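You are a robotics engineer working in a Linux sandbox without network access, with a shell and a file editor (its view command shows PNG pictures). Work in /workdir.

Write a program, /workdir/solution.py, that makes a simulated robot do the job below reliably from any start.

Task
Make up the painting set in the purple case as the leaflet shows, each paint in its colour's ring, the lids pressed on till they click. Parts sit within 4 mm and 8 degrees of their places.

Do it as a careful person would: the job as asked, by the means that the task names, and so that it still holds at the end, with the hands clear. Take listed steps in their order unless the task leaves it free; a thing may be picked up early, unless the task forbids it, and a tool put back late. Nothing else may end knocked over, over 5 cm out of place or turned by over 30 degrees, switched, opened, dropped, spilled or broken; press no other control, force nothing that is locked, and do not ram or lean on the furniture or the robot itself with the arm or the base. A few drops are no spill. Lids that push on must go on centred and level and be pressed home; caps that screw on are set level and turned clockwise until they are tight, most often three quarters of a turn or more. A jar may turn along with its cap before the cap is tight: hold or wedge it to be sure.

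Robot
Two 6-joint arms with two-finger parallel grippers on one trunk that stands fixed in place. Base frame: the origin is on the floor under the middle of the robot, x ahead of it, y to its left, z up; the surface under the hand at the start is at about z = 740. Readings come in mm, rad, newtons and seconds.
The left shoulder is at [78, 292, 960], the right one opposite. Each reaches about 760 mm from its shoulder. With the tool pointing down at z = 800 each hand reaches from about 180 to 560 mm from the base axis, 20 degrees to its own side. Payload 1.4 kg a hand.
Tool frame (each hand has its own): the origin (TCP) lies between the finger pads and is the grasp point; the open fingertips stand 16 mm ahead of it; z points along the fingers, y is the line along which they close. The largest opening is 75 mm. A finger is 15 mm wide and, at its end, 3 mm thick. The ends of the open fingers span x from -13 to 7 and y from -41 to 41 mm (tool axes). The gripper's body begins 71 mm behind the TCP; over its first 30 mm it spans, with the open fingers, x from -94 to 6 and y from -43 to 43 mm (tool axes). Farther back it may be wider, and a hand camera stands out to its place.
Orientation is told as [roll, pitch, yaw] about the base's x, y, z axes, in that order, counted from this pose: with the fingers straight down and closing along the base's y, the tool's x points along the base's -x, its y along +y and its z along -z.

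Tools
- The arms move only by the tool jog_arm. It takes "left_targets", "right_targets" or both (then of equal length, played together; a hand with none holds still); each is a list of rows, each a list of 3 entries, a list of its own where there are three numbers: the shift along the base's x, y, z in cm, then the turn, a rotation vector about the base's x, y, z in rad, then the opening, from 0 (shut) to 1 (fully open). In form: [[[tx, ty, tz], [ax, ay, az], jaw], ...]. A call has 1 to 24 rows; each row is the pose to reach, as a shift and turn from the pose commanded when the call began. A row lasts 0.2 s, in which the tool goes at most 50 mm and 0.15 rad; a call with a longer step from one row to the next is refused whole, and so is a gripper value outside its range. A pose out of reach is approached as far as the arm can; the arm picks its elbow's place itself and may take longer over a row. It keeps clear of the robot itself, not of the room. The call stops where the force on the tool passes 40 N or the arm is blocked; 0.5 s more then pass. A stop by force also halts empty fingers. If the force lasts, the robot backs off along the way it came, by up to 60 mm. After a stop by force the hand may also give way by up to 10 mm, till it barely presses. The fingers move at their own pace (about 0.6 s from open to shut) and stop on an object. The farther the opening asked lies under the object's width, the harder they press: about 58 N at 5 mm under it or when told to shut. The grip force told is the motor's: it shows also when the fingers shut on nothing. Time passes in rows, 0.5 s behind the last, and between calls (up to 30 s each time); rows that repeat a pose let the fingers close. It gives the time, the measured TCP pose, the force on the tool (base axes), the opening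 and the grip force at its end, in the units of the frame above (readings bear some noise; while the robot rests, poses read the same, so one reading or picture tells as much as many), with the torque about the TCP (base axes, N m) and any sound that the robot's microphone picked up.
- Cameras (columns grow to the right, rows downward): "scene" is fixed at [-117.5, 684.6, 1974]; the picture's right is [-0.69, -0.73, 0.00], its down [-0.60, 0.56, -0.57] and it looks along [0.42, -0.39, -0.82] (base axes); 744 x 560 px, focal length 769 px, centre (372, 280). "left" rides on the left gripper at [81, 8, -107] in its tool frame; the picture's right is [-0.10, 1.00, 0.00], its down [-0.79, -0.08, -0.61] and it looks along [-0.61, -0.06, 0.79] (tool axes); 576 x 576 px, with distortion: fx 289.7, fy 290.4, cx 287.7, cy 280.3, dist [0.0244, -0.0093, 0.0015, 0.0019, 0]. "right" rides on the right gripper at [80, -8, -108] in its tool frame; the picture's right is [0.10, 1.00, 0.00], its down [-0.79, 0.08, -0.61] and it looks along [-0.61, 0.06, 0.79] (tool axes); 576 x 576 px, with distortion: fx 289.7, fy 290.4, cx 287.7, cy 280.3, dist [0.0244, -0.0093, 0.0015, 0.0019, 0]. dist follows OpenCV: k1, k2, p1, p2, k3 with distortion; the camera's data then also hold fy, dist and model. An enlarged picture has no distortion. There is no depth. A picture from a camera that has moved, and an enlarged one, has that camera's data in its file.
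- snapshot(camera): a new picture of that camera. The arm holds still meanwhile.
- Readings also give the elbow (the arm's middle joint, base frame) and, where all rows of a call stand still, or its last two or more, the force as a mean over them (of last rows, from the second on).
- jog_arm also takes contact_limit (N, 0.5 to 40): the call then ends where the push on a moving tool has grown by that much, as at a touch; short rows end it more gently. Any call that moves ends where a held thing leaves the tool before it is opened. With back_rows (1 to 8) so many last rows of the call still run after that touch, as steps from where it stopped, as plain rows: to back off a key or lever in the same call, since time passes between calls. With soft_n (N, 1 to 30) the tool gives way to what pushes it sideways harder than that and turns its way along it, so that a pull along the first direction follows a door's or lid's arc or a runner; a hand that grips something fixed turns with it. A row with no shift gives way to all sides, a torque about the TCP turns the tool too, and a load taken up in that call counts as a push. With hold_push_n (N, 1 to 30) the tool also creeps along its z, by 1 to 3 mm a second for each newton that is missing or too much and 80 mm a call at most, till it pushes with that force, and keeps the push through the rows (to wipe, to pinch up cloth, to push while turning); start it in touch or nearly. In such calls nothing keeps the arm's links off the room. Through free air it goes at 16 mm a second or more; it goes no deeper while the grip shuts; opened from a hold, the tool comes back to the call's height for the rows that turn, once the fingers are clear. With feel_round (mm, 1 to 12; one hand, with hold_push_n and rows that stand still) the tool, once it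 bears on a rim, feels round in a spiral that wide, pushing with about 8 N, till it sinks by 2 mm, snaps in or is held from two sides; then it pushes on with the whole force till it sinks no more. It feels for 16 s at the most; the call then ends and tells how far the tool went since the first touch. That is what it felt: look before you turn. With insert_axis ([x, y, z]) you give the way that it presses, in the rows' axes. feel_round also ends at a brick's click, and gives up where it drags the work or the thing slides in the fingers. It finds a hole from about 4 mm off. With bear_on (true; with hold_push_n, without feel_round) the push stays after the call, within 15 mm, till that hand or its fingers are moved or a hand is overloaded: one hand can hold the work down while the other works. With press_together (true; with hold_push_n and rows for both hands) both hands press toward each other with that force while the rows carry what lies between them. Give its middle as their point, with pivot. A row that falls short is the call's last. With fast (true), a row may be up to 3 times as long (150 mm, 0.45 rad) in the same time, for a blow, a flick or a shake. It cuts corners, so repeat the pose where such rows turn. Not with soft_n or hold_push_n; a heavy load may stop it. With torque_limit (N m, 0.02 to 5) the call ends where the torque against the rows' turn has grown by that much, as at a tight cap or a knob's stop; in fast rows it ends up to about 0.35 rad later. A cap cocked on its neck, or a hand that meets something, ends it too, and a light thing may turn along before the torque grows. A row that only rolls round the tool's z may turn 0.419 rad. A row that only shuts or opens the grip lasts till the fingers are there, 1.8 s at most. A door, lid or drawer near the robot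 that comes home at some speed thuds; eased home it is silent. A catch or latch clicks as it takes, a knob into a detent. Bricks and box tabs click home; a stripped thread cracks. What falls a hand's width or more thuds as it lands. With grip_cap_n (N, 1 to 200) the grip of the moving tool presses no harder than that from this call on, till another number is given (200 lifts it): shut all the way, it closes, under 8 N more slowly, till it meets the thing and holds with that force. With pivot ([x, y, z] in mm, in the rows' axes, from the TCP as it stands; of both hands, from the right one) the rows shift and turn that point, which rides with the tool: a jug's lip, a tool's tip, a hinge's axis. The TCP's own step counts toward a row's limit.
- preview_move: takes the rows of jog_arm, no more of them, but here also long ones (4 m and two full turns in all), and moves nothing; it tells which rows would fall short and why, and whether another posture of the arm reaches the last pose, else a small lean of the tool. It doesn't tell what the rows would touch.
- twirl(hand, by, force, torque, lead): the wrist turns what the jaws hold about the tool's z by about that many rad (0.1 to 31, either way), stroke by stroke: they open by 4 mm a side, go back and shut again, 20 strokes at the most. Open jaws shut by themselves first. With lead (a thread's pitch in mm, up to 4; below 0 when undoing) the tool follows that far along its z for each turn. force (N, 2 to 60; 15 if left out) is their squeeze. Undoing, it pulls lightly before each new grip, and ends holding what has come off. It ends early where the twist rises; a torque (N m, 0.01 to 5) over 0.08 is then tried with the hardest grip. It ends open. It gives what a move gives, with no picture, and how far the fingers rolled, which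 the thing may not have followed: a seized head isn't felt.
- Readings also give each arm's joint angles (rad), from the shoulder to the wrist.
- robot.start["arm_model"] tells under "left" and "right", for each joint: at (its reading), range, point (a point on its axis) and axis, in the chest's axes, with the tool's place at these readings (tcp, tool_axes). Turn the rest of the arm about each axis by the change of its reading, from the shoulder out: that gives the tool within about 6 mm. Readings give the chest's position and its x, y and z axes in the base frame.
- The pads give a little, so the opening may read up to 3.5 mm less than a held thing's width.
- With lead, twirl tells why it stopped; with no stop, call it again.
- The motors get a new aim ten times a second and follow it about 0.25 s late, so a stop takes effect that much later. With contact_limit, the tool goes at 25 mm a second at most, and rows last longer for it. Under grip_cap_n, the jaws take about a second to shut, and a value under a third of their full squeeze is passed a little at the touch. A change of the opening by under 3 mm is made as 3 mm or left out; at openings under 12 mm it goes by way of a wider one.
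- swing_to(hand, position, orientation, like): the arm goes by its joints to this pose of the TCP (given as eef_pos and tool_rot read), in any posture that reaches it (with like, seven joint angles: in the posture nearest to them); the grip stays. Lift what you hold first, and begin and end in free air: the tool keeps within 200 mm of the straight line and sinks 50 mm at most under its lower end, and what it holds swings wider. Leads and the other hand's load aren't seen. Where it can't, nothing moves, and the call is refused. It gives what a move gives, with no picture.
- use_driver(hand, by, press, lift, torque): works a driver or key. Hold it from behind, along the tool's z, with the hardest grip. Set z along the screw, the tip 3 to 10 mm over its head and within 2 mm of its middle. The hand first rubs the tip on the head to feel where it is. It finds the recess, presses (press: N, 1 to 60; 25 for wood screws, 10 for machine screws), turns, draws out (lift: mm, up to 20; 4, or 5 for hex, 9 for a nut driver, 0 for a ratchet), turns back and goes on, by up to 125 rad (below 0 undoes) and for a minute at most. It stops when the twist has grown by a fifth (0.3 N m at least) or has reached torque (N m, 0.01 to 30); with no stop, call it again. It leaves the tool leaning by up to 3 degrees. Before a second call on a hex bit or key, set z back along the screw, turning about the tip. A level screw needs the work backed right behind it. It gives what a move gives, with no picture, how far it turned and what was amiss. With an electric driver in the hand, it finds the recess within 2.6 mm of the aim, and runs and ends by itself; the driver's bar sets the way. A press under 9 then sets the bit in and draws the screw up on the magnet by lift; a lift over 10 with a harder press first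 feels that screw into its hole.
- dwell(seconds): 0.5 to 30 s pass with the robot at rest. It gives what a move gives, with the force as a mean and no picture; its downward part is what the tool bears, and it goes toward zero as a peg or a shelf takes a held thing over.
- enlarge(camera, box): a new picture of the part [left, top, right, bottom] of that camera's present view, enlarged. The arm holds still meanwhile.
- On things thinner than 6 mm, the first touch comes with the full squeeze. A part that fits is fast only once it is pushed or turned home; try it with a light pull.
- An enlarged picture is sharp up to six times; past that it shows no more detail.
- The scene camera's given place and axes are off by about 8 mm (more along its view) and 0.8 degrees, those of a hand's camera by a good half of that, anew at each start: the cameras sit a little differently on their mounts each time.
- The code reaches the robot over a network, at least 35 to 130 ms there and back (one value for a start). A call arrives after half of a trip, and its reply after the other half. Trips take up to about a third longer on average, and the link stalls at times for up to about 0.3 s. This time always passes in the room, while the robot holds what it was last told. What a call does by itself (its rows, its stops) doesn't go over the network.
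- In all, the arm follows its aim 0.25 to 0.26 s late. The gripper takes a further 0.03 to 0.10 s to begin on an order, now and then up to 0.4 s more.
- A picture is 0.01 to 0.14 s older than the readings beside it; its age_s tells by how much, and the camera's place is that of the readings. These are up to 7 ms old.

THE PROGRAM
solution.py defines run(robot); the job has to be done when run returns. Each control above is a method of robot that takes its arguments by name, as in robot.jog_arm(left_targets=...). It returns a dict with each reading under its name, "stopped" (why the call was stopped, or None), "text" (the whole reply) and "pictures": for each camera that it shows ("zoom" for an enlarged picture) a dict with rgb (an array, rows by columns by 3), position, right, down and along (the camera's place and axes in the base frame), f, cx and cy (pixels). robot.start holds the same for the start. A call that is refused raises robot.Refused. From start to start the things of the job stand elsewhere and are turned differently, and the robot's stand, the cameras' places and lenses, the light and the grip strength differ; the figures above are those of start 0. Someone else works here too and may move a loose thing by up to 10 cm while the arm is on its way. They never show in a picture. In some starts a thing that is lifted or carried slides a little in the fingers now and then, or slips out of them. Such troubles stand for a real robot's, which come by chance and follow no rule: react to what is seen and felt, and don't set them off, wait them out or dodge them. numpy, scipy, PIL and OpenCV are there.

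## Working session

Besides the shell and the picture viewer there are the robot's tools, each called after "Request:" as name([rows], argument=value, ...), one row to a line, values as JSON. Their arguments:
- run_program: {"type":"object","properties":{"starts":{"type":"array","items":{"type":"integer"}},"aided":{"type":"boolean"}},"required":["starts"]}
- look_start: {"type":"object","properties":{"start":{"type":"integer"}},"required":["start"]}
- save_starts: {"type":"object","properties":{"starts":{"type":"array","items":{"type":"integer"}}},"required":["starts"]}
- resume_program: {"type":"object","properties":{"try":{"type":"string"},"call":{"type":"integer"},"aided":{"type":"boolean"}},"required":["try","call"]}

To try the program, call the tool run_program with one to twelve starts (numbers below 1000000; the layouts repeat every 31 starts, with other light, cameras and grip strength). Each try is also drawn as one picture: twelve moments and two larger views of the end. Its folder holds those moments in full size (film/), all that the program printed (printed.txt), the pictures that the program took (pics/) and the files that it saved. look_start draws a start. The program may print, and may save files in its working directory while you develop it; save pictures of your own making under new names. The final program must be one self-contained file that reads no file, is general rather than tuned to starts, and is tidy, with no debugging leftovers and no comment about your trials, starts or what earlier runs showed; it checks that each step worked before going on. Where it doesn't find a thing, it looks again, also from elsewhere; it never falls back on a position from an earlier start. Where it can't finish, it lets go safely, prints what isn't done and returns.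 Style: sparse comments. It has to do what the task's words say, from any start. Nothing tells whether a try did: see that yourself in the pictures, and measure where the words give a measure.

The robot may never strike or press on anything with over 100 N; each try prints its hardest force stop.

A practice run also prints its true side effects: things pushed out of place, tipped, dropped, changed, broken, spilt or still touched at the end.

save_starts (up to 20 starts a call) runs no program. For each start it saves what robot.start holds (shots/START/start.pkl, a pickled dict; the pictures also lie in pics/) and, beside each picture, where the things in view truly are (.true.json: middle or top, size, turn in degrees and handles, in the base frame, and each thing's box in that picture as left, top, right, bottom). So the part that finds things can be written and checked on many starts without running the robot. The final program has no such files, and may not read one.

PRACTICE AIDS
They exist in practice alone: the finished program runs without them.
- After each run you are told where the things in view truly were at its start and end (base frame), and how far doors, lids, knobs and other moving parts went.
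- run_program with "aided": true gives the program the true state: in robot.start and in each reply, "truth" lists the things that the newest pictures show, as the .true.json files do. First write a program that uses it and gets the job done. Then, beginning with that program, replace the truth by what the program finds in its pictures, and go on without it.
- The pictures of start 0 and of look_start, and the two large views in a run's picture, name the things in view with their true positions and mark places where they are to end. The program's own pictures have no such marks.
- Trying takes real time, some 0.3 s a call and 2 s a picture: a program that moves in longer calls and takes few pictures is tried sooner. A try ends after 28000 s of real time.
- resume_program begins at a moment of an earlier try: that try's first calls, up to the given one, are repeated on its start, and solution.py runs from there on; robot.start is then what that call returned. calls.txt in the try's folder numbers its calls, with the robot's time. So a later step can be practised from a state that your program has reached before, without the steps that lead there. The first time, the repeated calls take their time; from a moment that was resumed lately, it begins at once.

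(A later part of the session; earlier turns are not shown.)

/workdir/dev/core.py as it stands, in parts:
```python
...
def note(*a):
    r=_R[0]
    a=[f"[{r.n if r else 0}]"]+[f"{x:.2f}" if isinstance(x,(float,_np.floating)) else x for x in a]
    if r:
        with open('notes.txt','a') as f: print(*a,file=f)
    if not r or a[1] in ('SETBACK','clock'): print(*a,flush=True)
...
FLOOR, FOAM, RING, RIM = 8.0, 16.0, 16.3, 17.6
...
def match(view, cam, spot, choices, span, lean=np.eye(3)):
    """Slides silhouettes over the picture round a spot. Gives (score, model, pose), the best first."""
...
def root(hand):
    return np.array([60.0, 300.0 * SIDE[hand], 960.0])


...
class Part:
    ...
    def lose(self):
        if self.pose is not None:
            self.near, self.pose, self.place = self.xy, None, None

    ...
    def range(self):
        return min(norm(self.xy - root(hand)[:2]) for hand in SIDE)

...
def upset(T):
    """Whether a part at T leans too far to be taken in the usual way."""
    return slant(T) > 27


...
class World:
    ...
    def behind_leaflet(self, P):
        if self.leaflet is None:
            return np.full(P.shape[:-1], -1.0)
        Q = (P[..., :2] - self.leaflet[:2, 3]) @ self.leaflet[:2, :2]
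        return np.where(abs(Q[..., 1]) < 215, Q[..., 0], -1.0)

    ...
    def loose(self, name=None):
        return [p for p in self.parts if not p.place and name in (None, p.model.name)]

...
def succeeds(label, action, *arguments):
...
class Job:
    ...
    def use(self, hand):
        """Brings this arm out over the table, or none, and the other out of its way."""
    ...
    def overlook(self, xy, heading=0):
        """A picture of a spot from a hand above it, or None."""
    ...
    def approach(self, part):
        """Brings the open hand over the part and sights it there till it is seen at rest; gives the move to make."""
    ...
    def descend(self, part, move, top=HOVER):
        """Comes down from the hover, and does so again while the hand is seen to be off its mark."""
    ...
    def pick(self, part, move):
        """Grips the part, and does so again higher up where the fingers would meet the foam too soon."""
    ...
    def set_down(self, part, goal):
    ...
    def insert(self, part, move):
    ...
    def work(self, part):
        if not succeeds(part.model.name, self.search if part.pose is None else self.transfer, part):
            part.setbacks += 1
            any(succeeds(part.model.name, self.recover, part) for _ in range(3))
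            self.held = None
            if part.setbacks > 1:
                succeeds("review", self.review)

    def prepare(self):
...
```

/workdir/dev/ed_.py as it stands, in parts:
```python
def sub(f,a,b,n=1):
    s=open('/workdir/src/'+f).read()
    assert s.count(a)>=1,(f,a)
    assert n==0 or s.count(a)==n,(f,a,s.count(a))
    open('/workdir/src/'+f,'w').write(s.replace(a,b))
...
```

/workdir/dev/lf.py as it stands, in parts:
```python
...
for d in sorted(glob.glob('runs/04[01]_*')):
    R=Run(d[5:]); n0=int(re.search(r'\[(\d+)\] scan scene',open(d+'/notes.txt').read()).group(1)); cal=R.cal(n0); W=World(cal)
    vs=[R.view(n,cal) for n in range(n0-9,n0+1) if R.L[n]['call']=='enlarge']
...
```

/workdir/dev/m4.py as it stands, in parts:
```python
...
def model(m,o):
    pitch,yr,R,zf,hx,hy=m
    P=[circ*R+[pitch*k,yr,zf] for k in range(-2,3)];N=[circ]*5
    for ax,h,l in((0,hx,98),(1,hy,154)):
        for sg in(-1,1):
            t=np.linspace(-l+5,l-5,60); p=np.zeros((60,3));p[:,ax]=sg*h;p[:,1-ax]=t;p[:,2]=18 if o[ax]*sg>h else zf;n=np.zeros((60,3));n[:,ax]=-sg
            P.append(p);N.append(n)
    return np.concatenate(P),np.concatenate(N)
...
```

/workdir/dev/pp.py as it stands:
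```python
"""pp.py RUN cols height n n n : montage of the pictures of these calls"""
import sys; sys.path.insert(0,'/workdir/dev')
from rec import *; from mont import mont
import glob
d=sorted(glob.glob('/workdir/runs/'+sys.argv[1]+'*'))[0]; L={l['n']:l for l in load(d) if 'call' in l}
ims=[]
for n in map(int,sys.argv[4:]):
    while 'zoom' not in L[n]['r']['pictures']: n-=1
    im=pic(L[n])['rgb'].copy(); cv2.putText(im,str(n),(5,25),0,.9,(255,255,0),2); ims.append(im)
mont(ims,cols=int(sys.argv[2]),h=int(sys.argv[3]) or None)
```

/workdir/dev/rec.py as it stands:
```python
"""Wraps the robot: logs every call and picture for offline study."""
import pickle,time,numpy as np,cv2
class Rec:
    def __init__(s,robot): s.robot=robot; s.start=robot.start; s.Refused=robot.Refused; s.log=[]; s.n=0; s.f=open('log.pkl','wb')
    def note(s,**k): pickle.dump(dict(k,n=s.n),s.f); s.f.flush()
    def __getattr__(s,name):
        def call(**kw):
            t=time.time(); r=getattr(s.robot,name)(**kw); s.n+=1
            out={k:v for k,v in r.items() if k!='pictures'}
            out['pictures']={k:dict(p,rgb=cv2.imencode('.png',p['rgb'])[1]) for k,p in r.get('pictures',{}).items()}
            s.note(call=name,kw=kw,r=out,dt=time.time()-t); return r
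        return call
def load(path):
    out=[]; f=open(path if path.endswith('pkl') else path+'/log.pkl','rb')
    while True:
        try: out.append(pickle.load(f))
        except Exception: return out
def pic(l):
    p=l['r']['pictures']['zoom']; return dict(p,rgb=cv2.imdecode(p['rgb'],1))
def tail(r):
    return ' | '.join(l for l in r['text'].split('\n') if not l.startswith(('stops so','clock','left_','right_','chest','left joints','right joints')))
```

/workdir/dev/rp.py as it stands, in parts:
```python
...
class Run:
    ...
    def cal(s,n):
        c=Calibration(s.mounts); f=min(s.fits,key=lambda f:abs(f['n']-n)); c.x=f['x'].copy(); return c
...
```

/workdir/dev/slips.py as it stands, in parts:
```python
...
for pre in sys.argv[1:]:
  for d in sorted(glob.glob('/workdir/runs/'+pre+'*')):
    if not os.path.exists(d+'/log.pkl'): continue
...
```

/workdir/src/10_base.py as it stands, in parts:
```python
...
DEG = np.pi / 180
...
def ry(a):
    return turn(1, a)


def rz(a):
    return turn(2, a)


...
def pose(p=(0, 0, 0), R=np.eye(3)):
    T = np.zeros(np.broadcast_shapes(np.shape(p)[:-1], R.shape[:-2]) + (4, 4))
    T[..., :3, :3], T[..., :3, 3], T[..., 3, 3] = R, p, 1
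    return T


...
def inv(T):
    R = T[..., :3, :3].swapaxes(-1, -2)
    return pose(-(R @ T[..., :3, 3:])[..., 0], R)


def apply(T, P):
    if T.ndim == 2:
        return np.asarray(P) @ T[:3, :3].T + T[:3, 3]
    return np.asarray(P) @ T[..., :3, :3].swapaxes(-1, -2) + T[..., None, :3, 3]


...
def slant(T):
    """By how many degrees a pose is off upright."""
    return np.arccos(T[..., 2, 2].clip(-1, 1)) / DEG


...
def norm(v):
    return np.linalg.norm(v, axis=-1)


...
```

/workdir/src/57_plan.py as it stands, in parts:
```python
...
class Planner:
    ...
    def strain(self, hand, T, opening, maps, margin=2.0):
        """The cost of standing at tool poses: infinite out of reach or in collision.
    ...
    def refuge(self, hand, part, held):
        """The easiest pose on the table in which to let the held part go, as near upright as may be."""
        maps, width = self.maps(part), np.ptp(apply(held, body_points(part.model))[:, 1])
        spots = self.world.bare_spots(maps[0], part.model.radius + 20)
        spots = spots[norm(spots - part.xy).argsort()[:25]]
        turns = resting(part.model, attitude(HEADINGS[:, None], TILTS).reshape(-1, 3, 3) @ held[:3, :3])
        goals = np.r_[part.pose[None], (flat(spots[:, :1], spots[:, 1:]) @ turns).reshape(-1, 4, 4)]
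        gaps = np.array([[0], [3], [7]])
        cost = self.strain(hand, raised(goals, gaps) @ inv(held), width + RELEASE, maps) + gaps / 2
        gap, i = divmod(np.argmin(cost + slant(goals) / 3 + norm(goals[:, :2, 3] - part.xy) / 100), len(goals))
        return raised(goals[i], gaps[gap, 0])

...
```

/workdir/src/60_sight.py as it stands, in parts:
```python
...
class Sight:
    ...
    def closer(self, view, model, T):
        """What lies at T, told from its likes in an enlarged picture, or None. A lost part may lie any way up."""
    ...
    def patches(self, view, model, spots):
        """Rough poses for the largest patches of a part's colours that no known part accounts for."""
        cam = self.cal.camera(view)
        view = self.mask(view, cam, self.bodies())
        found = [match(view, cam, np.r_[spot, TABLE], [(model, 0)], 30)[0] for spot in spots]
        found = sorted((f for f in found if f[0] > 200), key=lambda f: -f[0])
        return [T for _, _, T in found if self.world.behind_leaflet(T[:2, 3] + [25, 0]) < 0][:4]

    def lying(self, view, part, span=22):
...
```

View /tmp/m.png

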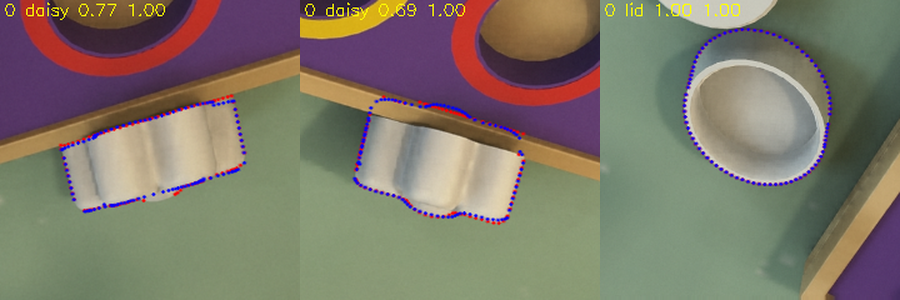

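```bash
cd /workdir/dev && python3 - <<'E'
from ed_ import *
sub('57_plan.py','''        gap, i = divmod(np.argmin(cost + slant(goals) / 3 + norm(goals[:, :2, 3] - part.xy) / 100), len(goals))
''','''        way, reach = [norm(goals[:, :2, 3] - xy) for xy in (part.xy, root(hand)[:2])]
        gap, i = divmod(np.argmin(cost + slant(goals) / 3 + way / 100 + (reach - 430).clip(0) / 40), len(goals))
''')
sub('57_plan.py','''        spots = spots[norm(spots - part.xy).argsort()[:25]]
''','''        spots = spots[norm(spots - root(hand)[:2]) < 680]
''')
sub('60_sight.py','''        found = sorted((f for f in found if f[0] > 200), key=lambda f: -f[0])
        return [T for _, _, T in found if self.world.behind_leaflet(T[:2, 3] + [25, 0]) < 0][:4]
''','''        best = []
        for score, _, T in sorted(found, key=lambda f: -f[0]):
            apart = all(norm(T[:2, 3] - other[:2, 3]) > 35 for other in best)
            if score > 200 and apart and self.world.behind_leaflet(T[:2, 3] + [25, 0]) < 0:
                best.append(T)
        return best[:3]
''')
E
cat > x_upset.py <<'E'


class Job(Job):
    def mend(self, part):
        part.lose(); part.setbacks = 0; part.tried = []
        note("MEND", part.model.name)
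        for _ in range(9):
            self.work(part)
            if part.pose is not None and not upset(part.pose):
                if part.model.name != "lid":
                    self.work(part)
                    if not part.place: continue
                else:
                    view = self.overlook(part.xy)
                    fit = self.sight.closer(view, part.model, part.pose)
                    if not fit or upset(fit.pose): part.lose(); continue
                break
        note("MENDED", part.model.name, part.place, part.pose is not None and part.xy, part.setbacks)

    def flip(self, part, stages, axis=0):
        global face_agrees
        real, face_agrees = face_agrees, lambda *a: True
        part.pose = part.pose @ pose((0, 0, part.model.height), rz(axis * DEG) @ ry(np.pi) @ rz(-axis * DEG))
        for _ in range(stages):
            if part.pose is not None and upset(part.pose): self.work(part)
        face_agrees = real
        self.mend(part)

    def lean(self, part, k):
        move = self.approach(part)
        if not getattr(move, "place", None): return
        self.descend(part, move); self.pick(part, move)
        case = self.cal.case(); R = (case @ move.goal)[:3, :3]
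        spots = [(60, 109), (165, 40), (-165, -40), (-60, -109), (-60, 109), (60, -109)]
        maps = self.planner.maps(part)
        for s in spots[k:] + spots[:k]:
            goal = pose(apply(case, [*s, RIM + 3]), R)
            if self.planner.strain(self.hand, goal @ inv(self.held), 60, maps) < 6: break
        self.set_down(part, goal)
        self.mend(part)

    def run(self):
        self.prepare()
        w = self.world; k = int(abs(self.cal.case()[1, 3])) % 6
        near = lambda names: min((p for n in names for p in w.loose(n)), key=lambda p: abs(p.range - 430))
        succeeds("x", self.flip, near(["lid"]), 2)
        succeeds("x", self.lean, near(["frog", "paw", "heart", "butterfly"]), k)
        p = near(["star", "daisy"])
        succeeds("x", self.flip, p, 2 - k % 2, 144 * (p.model.name == "star"))
        if k % 3 == 0: succeeds("x", self.flip, near(["blue", "green", "yellow"]), 1)
        self.use(None)
E
cd .. && python3 dev/build.py dev/x_upset.py; cat dev/build.py; python3 dev/up1.py | grep cost
```

```text
"""core.py: for offline use; solution.py: the dev build, or the final one with `final`."""
import glob,sys,re
text=''.join(open(f).read() for f in sorted(glob.glob('/workdir/src/*.py')))
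head,tail=[open(f'/workdir/dev/{n}.py').read() for n in ('head','tail')]
open('/workdir/dev/core.py','w').write(head+text)
if 'final' in sys.argv:
    open('/workdir/solution.py','w').write(''.join(l for l in text.splitlines(True) if not l.rstrip().endswith('# dev')))
else:
    extra=open(sys.argv[1]).read() if len(sys.argv)>1 else ''
    open('/workdir/solution.py','w').write(head+text+'\n'+extra+'\n'+tail)
left cost 6.7 take [579.2 -11.7 767.9  11.7  34.   -0. ] w 42.888812157367084 leave [431.8   2.2 760.2  17.8  52.   -0. ] slant 20.933900561794037 [497.3 319.  747.6] 2.0
right cost 29.7 take [ 547.9   18.9  760.5 -108.9  -32.     0. ] w 35.1024430562469 leave [425.7  15.1 761.  -65.1  55.   -0. ] slant 93.04032065925871 [ 476.3 -195.5  758.1] 2.1
right cost 4.1 take [432.1  13.3 766.2 -63.3 -24.    0. ] w 35.10244305624691 leave [424.   13.6 756.6 -13.6  52.   -0. ] slant 17.05190292568556 [ 478.3 -199.9  748.1] 1.9
```

Request:
run_program(starts=[125,126,137,146], aided=true)

```text
start 125: the program ran to its end; ended at 548 s after 229 calls; force stops 0; side effects: none; picture: runs/042_start125/film.png
truly, at the start (base frame, mm): painting set case middle [512.0, 40.0, 749.0], turned 7.0 degrees; chunky plaster star middle [505.0, 277.0, 752.0], turned -11.0 degrees; chunky plaster butterfly middle [652.0, 337.0, 749.0], turned 167.0 degrees; chunky plaster daisy middle [319.0, 207.0, 749.0], turned 32.0 degrees; chunky plaster frog middle [377.0, 512.0, 749.0], turned -4.0 degrees; chunky plaster heart middle [704.0, 420.0, 749.0], turned 112.0 degrees; chunky plaster paw middle [394.0, 444.0, 751.0], turned 131.0 degrees; red paint pot middle [527.0, -155.0, 755.0], turned 100.0 degrees; yellow paint pot middle [484.0, -235.0, 755.0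], turned 173.0 degrees; green paint pot middle [444.0, -130.0, 755.0], turned -81.0 degrees; blue paint pot middle [590.0, -390.0, 755.0], turned 162.0 degrees; pink paint pot middle [544.0, -232.0, 755.0], turned 142.0 degrees; chunky paint brush middle [289.0, 337.0, 757.0], turned 172.0 degrees; chunky paint brush middle [332.0, 331.0, 757.0], turned 172.0 degrees; paint pot lid middle [292.0, 39.0, 746.0], turned 70.0 degrees; paint pot lid middle [658.0, -250.0, 746.0], turned -142.0 degrees
truly, at the end (base frame, mm): painting set case middle [511.0, 39.0, 749.0], turned 7.0 degrees; chunky plaster star middle [445.0, 36.0, 757.0], turned -65.0 degrees; chunky plaster butterfly middle [652.0, 337.0, 749.0], turned 167.0 degrees; chunky plaster daisy middle [319.0, 207.0, 749.0], turned 32.0 degrees; chunky plaster frog middle [436.0, 153.0, 757.0], turned 5.0 degrees; chunky plaster heart middle [704.0, 420.0, 749.0], turned 112.0 degrees; chunky plaster paw middle [394.0, 444.0, 751.0], turned 131.0 degrees; red paint pot middle [527.0, -155.0, 755.0], turned 100.0 degrees; yellow paint pot middle [448.0, 100.0, 763.0], turned -130.0 degrees; green paint pot middle [444.0, -130.0, 755.0], turned -81.0 degrees; blue paint pot middle [590.0, -390.0, 755.0], turned 162.0 degrees; pink paint pot middle [544.0, -232.0, 755.0], turned 142.0 degrees; chunky paint brush middle [289.0, 337.0, 757.0], turned 172.0 degrees; chunky paint brush middle [332.0, 331.0, 757.0], turned 172.0 degrees; paint pot lid middle [292.0, 39.0, 746.0], turned 70.0 degrees; paint pot lid middle [658.0, -250.0, 746.0], turned -142.0 degrees
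lid: it is not where it was
[92] SETBACK lid it is not where it was
lid: it is not where it was
[112] SETBACK lid it is not where it was
frog: there is no way to take it
[158] SETBACK frog there is no way to take it
frog: it is not where it was
[164] SETBACK frog it is not where it was
frog: it is not where it was
[170] SETBACK frog it is not where it was
frog: it is not where it was
[176] SETBACK frog it is not where it was
star: there is no way to take it
[183] SETBACK star there is no way to take it
yellow: there is no way to take it
[207] SETBACK yellow there is no way to take it
[229] clock 548.10

start 126: the program ran to its end; ended at 567 s after 250 calls; force stops 0; side effects: none; picture: runs/042_start126/film.png
truly, at the start (base frame, mm): painting set case middle [496.0, -15.0, 749.0], turned -90.0 degrees; chunky plaster star middle [325.0, 452.0, 749.0], turned 71.0 degrees; chunky plaster butterfly middle [660.0, 30.0, 749.0], turned -101.0 degrees; chunky plaster daisy middle [420.0, 267.0, 752.0], turned -28.0 degrees; chunky plaster frog middle [504.0, 479.0, 749.0], turned -108.0 degrees; chunky plaster heart middle [319.0, 63.0, 749.0], turned -57.0 degrees; chunky plaster paw middle [439.0, 390.0, 752.0], turned 106.0 degrees; red paint pot middle [438.0, -292.0, 755.0], turned -168.0 degrees; yellow paint pot middle [668.0, -172.0, 755.0], turned 19.0 degrees; green paint pot middle [531.0, -415.0, 755.0], turned -150.0 degrees; blue paint pot middle [467.0, -236.0, 755.0], turned 30.0 degrees; pink paint pot middle [326.0, -368.0, 755.0], turned -6.0 degrees; chunky paint brush middle [304.0, 295.0, 757.0], turned -177.0 degrees; chunky paint brush middle [348.0, 297.0, 757.0], turned -177.0 degrees; paint pot lid middle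 [495.0, -358.0, 746.0], turned 5.0 degrees; paint pot lid middle [329.0, -53.0, 746.0], turned 165.0 degrees
truly, at the end (base frame, mm): painting set case middle [495.0, -15.0, 749.0], turned -90.0 degrees; chunky plaster star middle [325.0, 452.0, 749.0], turned 71.0 degrees; chunky plaster butterfly middle [660.0, 30.0, 749.0], turned -101.0 degrees; chunky plaster daisy middle [361.0, 195.0, 749.0], turned -160.0 degrees; chunky plaster frog middle [504.0, 479.0, 749.0], turned -108.0 degrees; chunky plaster heart middle [319.0, 63.0, 749.0], turned -57.0 degrees; chunky plaster paw middle [435.0, -84.0, 757.0], turned -88.0 degrees; red paint pot middle [438.0, -292.0, 755.0], turned -168.0 degrees; yellow paint pot middle [668.0, -172.0, 755.0], turned 19.0 degrees; green paint pot middle [531.0, -415.0, 755.0], turned -150.0 degrees; blue paint pot middle [467.0, -236.0, 755.0], turned 30.0 degrees; pink paint pot middle [326.0, -368.0, 755.0], turned -6.0 degrees; chunky paint brush middle [304.0, 295.0, 757.0], turned -177.0 degrees; chunky paint brush middle [348.0, 297.0, 757.0], turned -177.0 degrees; paint pot lid middle [483.0, -351.0, 746.0], turned -79.0 degrees; paint pot lid middle [329.0, -53.0, 746.0], turned 165.0 degrees
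lid: it is not where it was
[56] SETBACK lid it is not where it was
lid: there is no way to take it
[76] SETBACK lid there is no way to take it
daisy: it is not where it was
[185] SETBACK daisy it is not where it was
daisy: it is not where it was
[193] SETBACK daisy it is not where it was
daisy: it is not where it was
[218] SETBACK daisy it is not where it was
daisy: it is not where it was
[245] SETBACK daisy it is not where it was
[250] clock 567.00

start 137: the program ran to its end; ended at 420 s after 185 calls; force stops 0; side effects: none; picture: runs/042_start137/film.png
truly, at the start (base frame, mm): painting set case middle [488.0, 72.0, 749.0], turned -89.0 degrees; chunky plaster star middle [348.0, 559.0, 749.0], turned 103.0 degrees; chunky plaster butterfly middle [322.0, 164.0, 749.0], turned 140.0 degrees; chunky plaster daisy middle [628.0, 476.0, 749.0], turned -47.0 degrees; chunky plaster frog middle [426.0, 382.0, 752.0], turned 85.0 degrees; chunky plaster heart middle [654.0, 194.0, 749.0], turned -66.0 degrees; chunky plaster paw middle [422.0, 461.0, 752.0], turned -32.0 degrees; red paint pot middle [767.0, -170.0, 755.0], turned 116.0 degrees; yellow paint pot middle [325.0, -108.0, 755.0], turned -64.0 degrees; green paint pot middle [372.0, -160.0, 755.0], turned -5.0 degrees; blue paint pot middle [576.0, -203.0, 755.0], turned 166.0 degrees; pink paint pot middle [668.0, -169.0, 755.0], turned -156.0 degrees; chunky paint brush middle [310.0, 330.0, 757.0], turned -162.0 degrees; chunky paint brush middle [352.0, 344.0, 757.0], turned -162.0 degrees; paint pot lid middle [462.0, -174.0, 746.0], turned 21.0 degrees; paint pot lid middle [653.0, -65.0, 746.0], turned -120.0 degrees
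truly, at the end (base frame, mm): painting set case middle [488.0, 72.0, 749.0], turned -89.0 degrees; chunky plaster star middle [490.0, 141.0, 757.0], turned 55.0 degrees; chunky plaster butterfly middle [322.0, 164.0, 749.0], turned 140.0 degrees; chunky plaster daisy middle [628.0, 476.0, 749.0], turned -47.0 degrees; chunky plaster frog middle [426.0, 382.0, 752.0], turned 85.0 degrees; chunky plaster heart middle [654.0, 194.0, 749.0], turned -66.0 degrees; chunky plaster paw middle [429.0, 3.0, 757.0], turned -89.0 degrees; red paint pot middle [767.0, -170.0, 755.0], turned 116.0 degrees; yellow paint pot middle [325.0, -108.0, 755.0], turned -64.0 degrees; green paint pot middle [372.0, -160.0, 755.0], turned -5.0 degrees; blue paint pot middle [576.0, -203.0, 755.0], turned 166.0 degrees; pink paint pot middle [668.0, -169.0, 755.0], turned -156.0 degrees; chunky paint brush middle [310.0, 330.0, 757.0], turned -162.0 degrees; chunky paint brush middle [352.0, 344.0, 757.0], turned -162.0 degrees; paint pot lid middle [447.0, -153.0, 746.0], turned -31.0 degrees; paint pot lid middle [653.0, -65.0, 746.0], turned -120.0 degrees
lid: there is no way to take it
[79] SETBACK lid there is no way to take it
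star: there is no way to take it
[160] SETBACK star there is no way to take it
[185] clock 419.50

start 146: the program ran to its end; ended at 408 s after 173 calls; force stops 0; side effects: none; picture: runs/042_start146/film.png
truly, at the start (base frame, mm): painting set case middle [447.0, -70.0, 749.0], turned 86.0 degrees; chunky plaster star middle [423.0, 165.0, 752.0], turned -60.0 degrees; chunky plaster butterfly middle [273.0, 87.0, 749.0], turned -173.0 degrees; chunky plaster daisy middle [633.0, 242.0, 749.0], turned 116.0 degrees; chunky plaster frog middle [633.0, 120.0, 749.0], turned 19.0 degrees; chunky plaster heart middle [650.0, 365.0, 749.0], turned 149.0 degrees; red paint pot middle [549.0, -357.0, 755.0], turned 23.0 degrees; yellow paint pot middle [576.0, -422.0, 755.0], turned 154.0 degrees; green paint pot middle [474.0, -550.0, 755.0], turned -61.0 degrees; blue paint pot middle [238.0, -350.0, 755.0], turned 153.0 degrees; pink paint pot middle [346.0, -301.0, 755.0], turned -79.0 degrees; chunky paint brush middle [268.0, 197.0, 757.0], turned 177.0 degrees; chunky paint brush middle [312.0, 195.0, 757.0], turned 177.0 degrees; paint pot lid middle [269.0, -412.0, 746.0], turned 76.0 degrees; paint pot lid middle [487.0, -449.0, 746.0], turned 125.0 degrees; paint pot lid middle [354.0, -448.0, 746.0], turned -79.0 degrees
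truly, at the end (base frame, mm): painting set case middle [446.0, -69.0, 749.0], turned 85.0 degrees; chunky plaster star middle [440.0, -135.0, 757.0], turned -59.0 degrees; chunky plaster butterfly middle [273.0, 87.0, 749.0], turned -173.0 degrees; chunky plaster daisy middle [633.0, 242.0, 749.0], turned 116.0 degrees; chunky plaster frog middle [633.0, 120.0, 749.0], turned 19.0 degrees; chunky plaster heart middle [650.0, 365.0, 749.0], turned 149.0 degrees; chunky plaster paw middle [423.0, 105.0, 760.0], turned 114.0 degrees; red paint pot middle [549.0, -357.0, 755.0], turned 23.0 degrees; yellow paint pot middle [576.0, -422.0, 755.0], turned 154.0 degrees; green paint pot middle [474.0, -550.0, 755.0], turned -61.0 degrees; blue paint pot middle [238.0, -350.0, 755.0], turned 153.0 degrees; pink paint pot middle [346.0, -301.0, 755.0], turned -79.0 degrees; chunky paint brush middle [268.0, 197.0, 757.0], turned 177.0 degrees; chunky paint brush middle [312.0, 195.0, 757.0], turned 177.0 degrees; paint pot lid middle [269.0, -412.0, 746.0], turned 76.0 degrees; paint pot lid middle [463.0, -380.0, 746.0], turned 85.0 degrees
lid: there is no way to take it
[57] SETBACK lid there is no way to take it
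lid: the fingers missed it
[80] SETBACK lid the fingers missed it
paw: there is no way to take it
[131] SETBACK paw there is no way to take it
paw: there is no way to take it
[136] SETBACK paw there is no way to take it
paw: there is no way to take it
[141] SETBACK paw there is no way to take it
paw: there is no way to take it
[145] SETBACK paw there is no way to take it
star: there is no way to take it
[153] SETBACK star there is no way to take it
[173] clock 408.40
```

```bash
cd /workdir && cat > dev/un.py <<'E'
"""un.py RUN: notes and true tilts merged"""
import sys,re; sys.path.insert(0,'/workdir/dev')
from rec import *; import glob
d=glob.glob('/workdir/runs/'+sys.argv[1]+'*')[0]; seen={}; ev=[]
lo,hi=(int(sys.argv[2]),int(sys.argv[3])) if len(sys.argv)>2 else (42,9999)
for l in load(d):
    for t in l.get('r',{}).get('truth') or []:
        k=t['name']; v=np.r_[t['centre'],t['tilt']/3]
        if not any(abs(v-o).max()<4 for o in seen.setdefault(k,[])):
            if seen[k] and (t['centre'][2]<768 or 'lid' not in k) and t['centre'][2]<775: ev.append((l['n'],f"      TRUE {k.split()[-1] if 'pot' not in k or 'lid' in k else k.split()[0]} {t['centre']} tilt {t['tilt']}"))
            seen[k].append(v)
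for l in open(d+'/notes.txt'):
    m=re.match(r'\[(\d+)\] (\w+)',l)
    if m and m.group(2) in ('PLAN','SETBACK','closer','upset','gripped','MEND','MENDED','lying','STOP','OUT'): ev.append((int(m.group(1)),re.sub(r'np.float64|array|(?<=\.\d\d)\d+','',l.rstrip())[:150]))
for n,t in sorted(ev,key=lambda e:e[0]):
    if lo<=n<=hi: print(t if t[0]=='[' else f'[{n}]'+t)
E
python3 dev/un.py 042_start125
```

```text
[44] closer daisy [319.7 206.9 734.6] ('daisy', ([317.2, 206.6, 739.3]), (0.42), (0.90)) 0.90
[45] closer lid [292.5  36.4 735.8] ('lid', ([291.2,  38.3, 739.4]), (0.28), (0.97)) 0.98
[51] closer lid [ 321.4 -127.8  736.3] ('lid', ([ 320.2, -128.5,  739.3]), (0.22), (0.99)) 1.00
[75] closer green [ 447.  -126.5  742.9] ('green', ([ 447.1, -129.3,  739.8]), (0.24), (0.90)) 0.91
[75] PLAN lid [ 491.3 -315.6] right 148.00 None 29.64
[81] upset lid (([ 1.6,  3.6, -0.9]), (179.75), (0.99))
[82] upset lid (([-0. ,  0. , -0.1]), (179.70), (0.99))
[82] PLAN lid [ 492.8 -311.9] right 148.21 None 30.17
[85] gripped 34.20 35.01 22.50
[90] PLAN lid [ 468.7 -314.4] right 61.21 None 0.72
[92] upset lid None
[92] SETBACK lid it is not where it was
[93] MEND lid
[97] closer lid [ 469.1 -293.8  741. ] ('lid', ([ 469.1, -293.9,  752.1]), (179.84), (0.99)) 0.87
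[97] PLAN lid [ 469.1 -293.9] right 148.10 None 29.67
[99] upset lid (([0.3, 0.3, 0.5]), (179.72), (0.99))
[100] upset lid (([-0. , -0. , -0.1]), (179.89), (0.99))
[100] PLAN lid [ 469.4 -293.5] right 148.08 None 29.67
[103] gripped 34.50 34.93 24.30
[109] PLAN lid [ 448.5 -295.8] right 53.79 None 9.57
[112] upset lid None
[112] SETBACK lid it is not where it was
[118] closer lid [ 456.5 -283.5  740. ] ('lid', ([ 453.5, -298.7,  757.6]), (95.54), (0.98)) 0.87
[118] PLAN lid [ 453.5 -298.7] right 71.91 None 7.89
[120] upset lid (([0.5, 0.8, 1.4]), (94.99), (0.94))
[121] upset lid (([ 0.2,  0.4, -0.2]), (95.13), (0.92))
[121] PLAN lid [ 454.1 -297.5] right 81.35 None 12.52
[123] upset lid (([-0.2,  0.2, -0.4]), (95.68), (0.96))
[124] upset lid (([-0. , -0.1, -0. ]), (95.39), (0.95))
[124] PLAN lid [ 454.  -297.4] right 81.60 None 8.59
[129] gripped 35.40 36.44 22.30
[138] closer lid [ 458.2 -307.3  740. ] ('lid', ([ 455.3, -311.2,  738.7]), (0.40), (0.99)) 1.00
[138] MENDED lid None [ 458.2 -307.3] 1
[138] PLAN frog [374.4 511. ] left 10.00 frog 1.26
[143] lying frog [ 2.6 -2.8  0.9] 737.91 0.87 0.87 1.00
[144] lying frog [ 0.4 -0.   0.5] 738.38 0.88 0.89 1.00
[144] PLAN frog [377.5 508.2] left 10.00 frog 0.26
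[147] gripped 43.50 44.96 24.80
[151]      TRUE frog [439.0, 143.0, 768.0] tilt 1
[152]      TRUE frog [437.0, 150.0, 758.0] tilt 40
[152] MEND frog
[155] closer frog [440.5 147.6 747. ] ('frog', ([439.4, 144.3, 750.3]), (39.13), (0.93)) 0.81
[155] PLAN frog [439.4 144.3] left 12.15 None 3.18
[157] upset frog (([-1. , -3.4,  0.6]), (40.34), (0.89))
[158] upset frog (([ 0.2, -0.4,  0.3]), (40.97), (0.89))
[158] SETBACK frog there is no way to take it
[162] closer frog [439.4 146.6 747.5] ('frog', ([438.7, 142.6, 750.5]), (38.88), (0.91)) 0.79
[162] PLAN frog [438.7 142.6] left 10.25 None 5.79
[164] upset frog None
[164] SETBACK frog it is not where it was
[168] closer frog [440.6 145.7 745.4] ('frog', ([438.6, 142.6, 750. ]), (38.92), (0.90)) 0.78
[168] PLAN frog [438.6 142.6] left 10.20 None 9.28
[170] upset frog None
[170] SETBACK frog it is not where it was
[174] closer frog [440.9 145.1 745.7] ('frog', ([438.6, 142.8, 750. ]), (38.90), (0.91)) 0.80
[174] PLAN frog [438.6 142.8] left 10.20 None 12.23
[176] upset frog None
[176] SETBACK frog it is not where it was
[180] closer frog [441.  145.5 745.5] ('frog', ([438.3, 142.9, 750.5]), (39.28), (0.91)) 0.80
[180] MENDED frog None [438.3 142.9] 6
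[180] PLAN star [504.4 273.8] left 148.00 None 29.64
[182] upset star (([ 0.2, -0.7, -4.2]), (177.64), (0.91))
[183] upset star (([-0. , -0. ,  0.1]), (177.61), (0.92))
[183] SETBACK star there is no way to take it
[184] MEND star
[187] closer star [505.1 273.7 743.6] ('star', ([505.5, 273.5, 742.6]), (0.85), (0.89)) 0.89
[187] PLAN star [505.5 273.5] left 0.00 star 0.92
[189] lying star [ 0.4 -0.1 -1.6] 741.01 0.91 0.91 1.00
[190] lying star [ 0.2 -0.1 -0.6] 740.37 0.90 0.91 1.00
[190] PLAN star [506.1 273.3] left 0.00 star 0.92
[193] gripped 41.70 42.48 23.10
[198]      TRUE star [446.0, 37.0, 760.0] tilt 1
[200] MENDED star star [444.9  33.9] 0
[200] PLAN yellow [ 486.  -234.1] right 148.00 None 31.65
[206] upset yellow (([  1.1,   0.5, -19.4]), (172.80), (0.68))
[207] upset yellow (([-0. , -0. , -0.2]), (172.77), (0.71))
[207] SETBACK yellow there is no way to take it
[211] MEND yellow
[214] closer yellow [ 485.1 -236.   741.4] ('yellow', ([ 485.7, -236. ,  739.5]), (0.07), (0.98)) 0.99
[214] PLAN yellow [ 485.7 -236. ] right 27.00 yellow 0.47
[216] lying yellow [ 0.2  2.5 -0.5] 738.94 0.97 0.97 1.00
[217] lying yellow [-0.1 -0.8 -0.4] 738.57 0.99 0.99 1.00
[217] PLAN yellow [ 485.9 -234.3] right 27.00 yellow 0.47
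[220] gripped 28.80 29.96 23.40
[225]      TRUE yellow [448.0, 101.0, 763.0] tilt 1
[227] MENDED yellow yellow [448.3 101.8] 0
```

```bash
cd /workdir && python3 dev/pp.py 042_start125 6 250 86 89 92 104 107 112 118 121 126 130 132 138 155 157 158 164 170 176; python3 dev/un.py 042_start126 | cut -c1-140
```

```text
[44] upset lid (([ 1.9,  2.7, -0.8]), (179.47), (0.99))
[45] upset lid (([ 0., -0., -0.]), (179.63), (0.99))
[45] PLAN lid [ 497.8 -356. ] right 148.37 None 31.96
[48] gripped 34.60 34.98 22.10
[53]      TRUE lid [477.0, -360.0, 758.0] tilt 87
[54]      TRUE lid [474.0, -333.0, 746.0] tilt 180
[54] PLAN lid [ 478.1 -355. ] right 93.37 None 11.12
[56] upset lid None
[56] SETBACK lid it is not where it was
[57] MEND lid
[60] closer lid [ 475.  -332.6  741.6] ('lid', ([ 474.9, -332.8,  752.7]), (179.73), (0.99)) 0.88
[60] PLAN lid [ 474.9 -332.8] right 147.73 None 29.55
[62] upset lid (([ 0.8,  0.5, -0.5]), (179.43), (0.99))
[63] upset lid (([ 0.2,  0.6, -0.3]), (179.74), (0.99))
[63] PLAN lid [ 476.  -331.7] right 147.99 None 29.64
[66] gripped 34.70 35.02 22.60
[72]      TRUE lid [508.0, -356.0, 746.0] tilt 180
[72] PLAN lid [ 494.9 -340.2] right 79.22 None 8.03
[74] upset lid (([ 11.6, -12. , -12. ]), (119.05), (0.81))
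[75] upset lid (([-0.5,  2.8,  6.4]), (132.36), (0.81))
[76] upset lid (([ 1.1, -1. , -0.8]), (140.47), (0.85))
[76] SETBACK lid there is no way to take it
[80] closer lid [ 508.9 -355.1  742.7] ('lid', ([ 509.3, -355.2,  753.1]), (179.83), (0.99)) 0.88
[80] PLAN lid [ 509.3 -355.2] right 156.14 None 32.14
[83] upset lid (([ 0.1, -0.2, -0.2]), (179.81), (0.99))
[84] upset lid (([ 0. , -0.1,  0. ]), (179.95), (0.99))
[84] PLAN lid [ 509.4 -355.5] right 156.04 None 32.11
[87] gripped 34.60 34.97 22.10
[91]      TRUE lid [488.0, -351.0, 758.0] tilt 102
[92]      TRUE lid [484.0, -351.0, 757.0] tilt 90
[92] PLAN lid [ 486.1 -354.4] right 77.40 None 7.76
[95] upset lid (([-5.2, -1.5, -1.5]), (90.62), (0.92))
[96] upset lid (([ 0. ,  0. , -0.2]), (90.57), (0.93))
[96] PLAN lid [ 480.9 -355.8] right 67.15 None 5.94
[99] gripped 35.50 36.64 22.00
[104]      TRUE lid [485.0, -351.0, 753.0] tilt 19
[105]      TRUE lid [483.0, -351.0, 746.0] tilt 0
[108] closer lid [ 486.4 -349.4  740. ] ('lid', ([ 484.1, -350.8,  739.8]), (0.60), (0.99)) 0.99
[108] MENDED lid None [ 486.4 -349.4] 3
[108] PLAN paw [440.8 388.8] left 19.00 paw 1.24
[113] lying paw [-0.5  0.8  2.1] 742.12 0.87 0.86 1.00
[114] lying paw [0.  0.  0.1] 742.18 0.90 0.90 1.00
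[114] PLAN paw [440.2 389.5] left 19.00 paw 0.24
[117] gripped 44.50 45.76 21.90
[122]      TRUE paw [388.0, -74.0, 767.0] tilt 1
[123]      TRUE paw [377.0, -73.0, 759.0] tilt 32
[123] MEND paw
[126] closer paw [376.9 -76.  749.7] ('paw', ([381.6, -75.4, 749.7]), (31.33), (0.93)) 0.82
[126] PLAN paw [381.6 -75.4] left 17.68 None 2.16
[128] upset paw (([-0.1,  0.7,  0.7]), (32.23), (0.80))
[129] upset paw (([ 0.1, -0. , -0. ]), (32.16), (0.81))
[129] PLAN paw [381.6 -74.8] left 16.84 None 2.42
[132] gripped 40.90 42.03 20.80
[134]      TRUE paw [318.0, 163.0, 768.0] tilt 1
[136]      TRUE paw [317.0, 162.0, 751.0] tilt 1
[137] PLAN paw [317.7 160.5] left 19.00 paw 0.16
[139] lying paw [-0.2 -1.  -0.9] 739.11 0.84 0.86 1.00
[140] lying paw [-0.1  0.2  0.2] 739.29 0.85 0.86 1.00
[140] PLAN paw [317.4 159.7] left 19.00 paw 0.16
[143] gripped 39.40 41.02 21.80
[146]      TRUE paw [436.0, -82.0, 774.0] tilt 7
[149]      TRUE paw [435.0, -84.0, 759.0] tilt 2
[151] MENDED paw paw [435.9 -84.9] 0
[151] PLAN daisy [421.2 265.7] left 166.00 None 37.17
[153] upset daisy (([-2.4,  0.4,  2.8]), (179.14), (0.93))
[154] upset daisy (([ 0. , -0. , -0.1]), (179.29), (0.93))
[154] PLAN daisy [418.8 266.1] left 147.57 None 33.50
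[156] upset daisy (([-0.1, -1. , -0.4]), (179.24), (0.90))
[157] upset daisy (([-0. ,  0. , -0.1]), (179.46), (0.87))
[157] PLAN daisy [418.7 265.1] left 147.90 None 29.90
[160] gripped 42.70 43.98 21.80
[164]      TRUE daisy [360.0, 190.0, 761.0] tilt 84
[165] PLAN daisy [355.4 185.9] left 63.90 None 3.90
[168] upset daisy (([-4.2, -3.4, -1.8]), (92.13), (0.84))
[169] upset daisy (([-0. , -0.1, -0.1]), (92.15), (0.84))
[169] PLAN daisy [351.2 182.4] left 60.18 None 3.10
[174] gripped 42.80 44.38 21.90
[176]      TRUE daisy [357.0, 191.0, 772.0] tilt 165
[178]      TRUE daisy [359.0, 194.0, 757.0] tilt 163
[179]      TRUE daisy [358.0, 190.0, 749.0] tilt 180
[179] MEND daisy
[182] closer daisy [360.5 188.4 740.9] ('daisy', ([359.1, 188.9, 759.2]), (179.12), (0.88)) 0.77
[182] PLAN daisy [359.1 188.9] left 147.46 None 30.27
[185] upset daisy (([-0.1, -1.6,  0.1]), (179.08), (0.90))
[185] SETBACK daisy it is not where it was
[190] closer daisy [360.7 188.9 741.2] ('daisy', ([359.3, 189.4, 759.5]), (178.90), (0.87)) 0.76
[190] PLAN daisy [359.3 189.4] left 147.98 None 31.68
[193] upset daisy (([-1.2, -0.9, -0.1]), (178.63), (0.86))
[193] SETBACK daisy it is not where it was
[199] closer daisy [360.5 189.5 741.9] ('daisy', ([359.5, 189.9, 759.6]), (179.17), (0.89)) 0.78
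[199] PLAN daisy [359.5 189.9] left 148.47 None 31.91
[201] upset daisy (([-2.7, -1.6, -0.2]), (178.98), (0.90))
[202] upset daisy (([-0. , -0. , -0.1]), (178.72), (0.90))
[202] PLAN daisy [356.8 188.3] left 147.96 None 35.71
[204] upset daisy (([-0.1,  0.2,  0. ]), (179.19), (0.90))
[205] upset daisy (([-0. , -0.1, -0.1]), (178.26), (0.86))
[205] PLAN daisy [356.7 188.4] left 147.13 None 31.42
[210] gripped 40.00 41.68 21.70
[215]      TRUE daisy [361.0, 194.0, 762.0] tilt 91
[216]      TRUE daisy [354.0, 200.0, 760.0] tilt 90
[216] PLAN daisy [354.6 184.2] left 78.16 None 6.10
[218] upset daisy None
[218] SETBACK daisy it is not where it was
[227] closer daisy [364.  201.1 740. ] ('daisy', ([358.3, 203.4, 760.4]), (89.60), (0.89)) 0.77
[227] PLAN daisy [358.3 203.4] left 65.61 None 3.51
[230] upset daisy (([ 1.2,  0.1, -0.6]), (91.44), (0.88))
[231] upset daisy (([0. , 0.1, 0.1]), (91.47), (0.89))
[231] PLAN daisy [359.6 203.6] left 67.48 None 4.13
[236] gripped 42.70 44.26 20.60
[241]      TRUE daisy [358.0, 192.0, 753.0] tilt 165
[242]      TRUE daisy [361.0, 195.0, 749.0] tilt 180
[242] PLAN daisy [358.1 189.1] left 27.00 daisy 3.13
[245] lying daisy [2.6 3.9 3.6] 743.63 0.86 0.87 1.00
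[245] SETBACK daisy it is not where it was
[248] MENDED daisy None False 4
```

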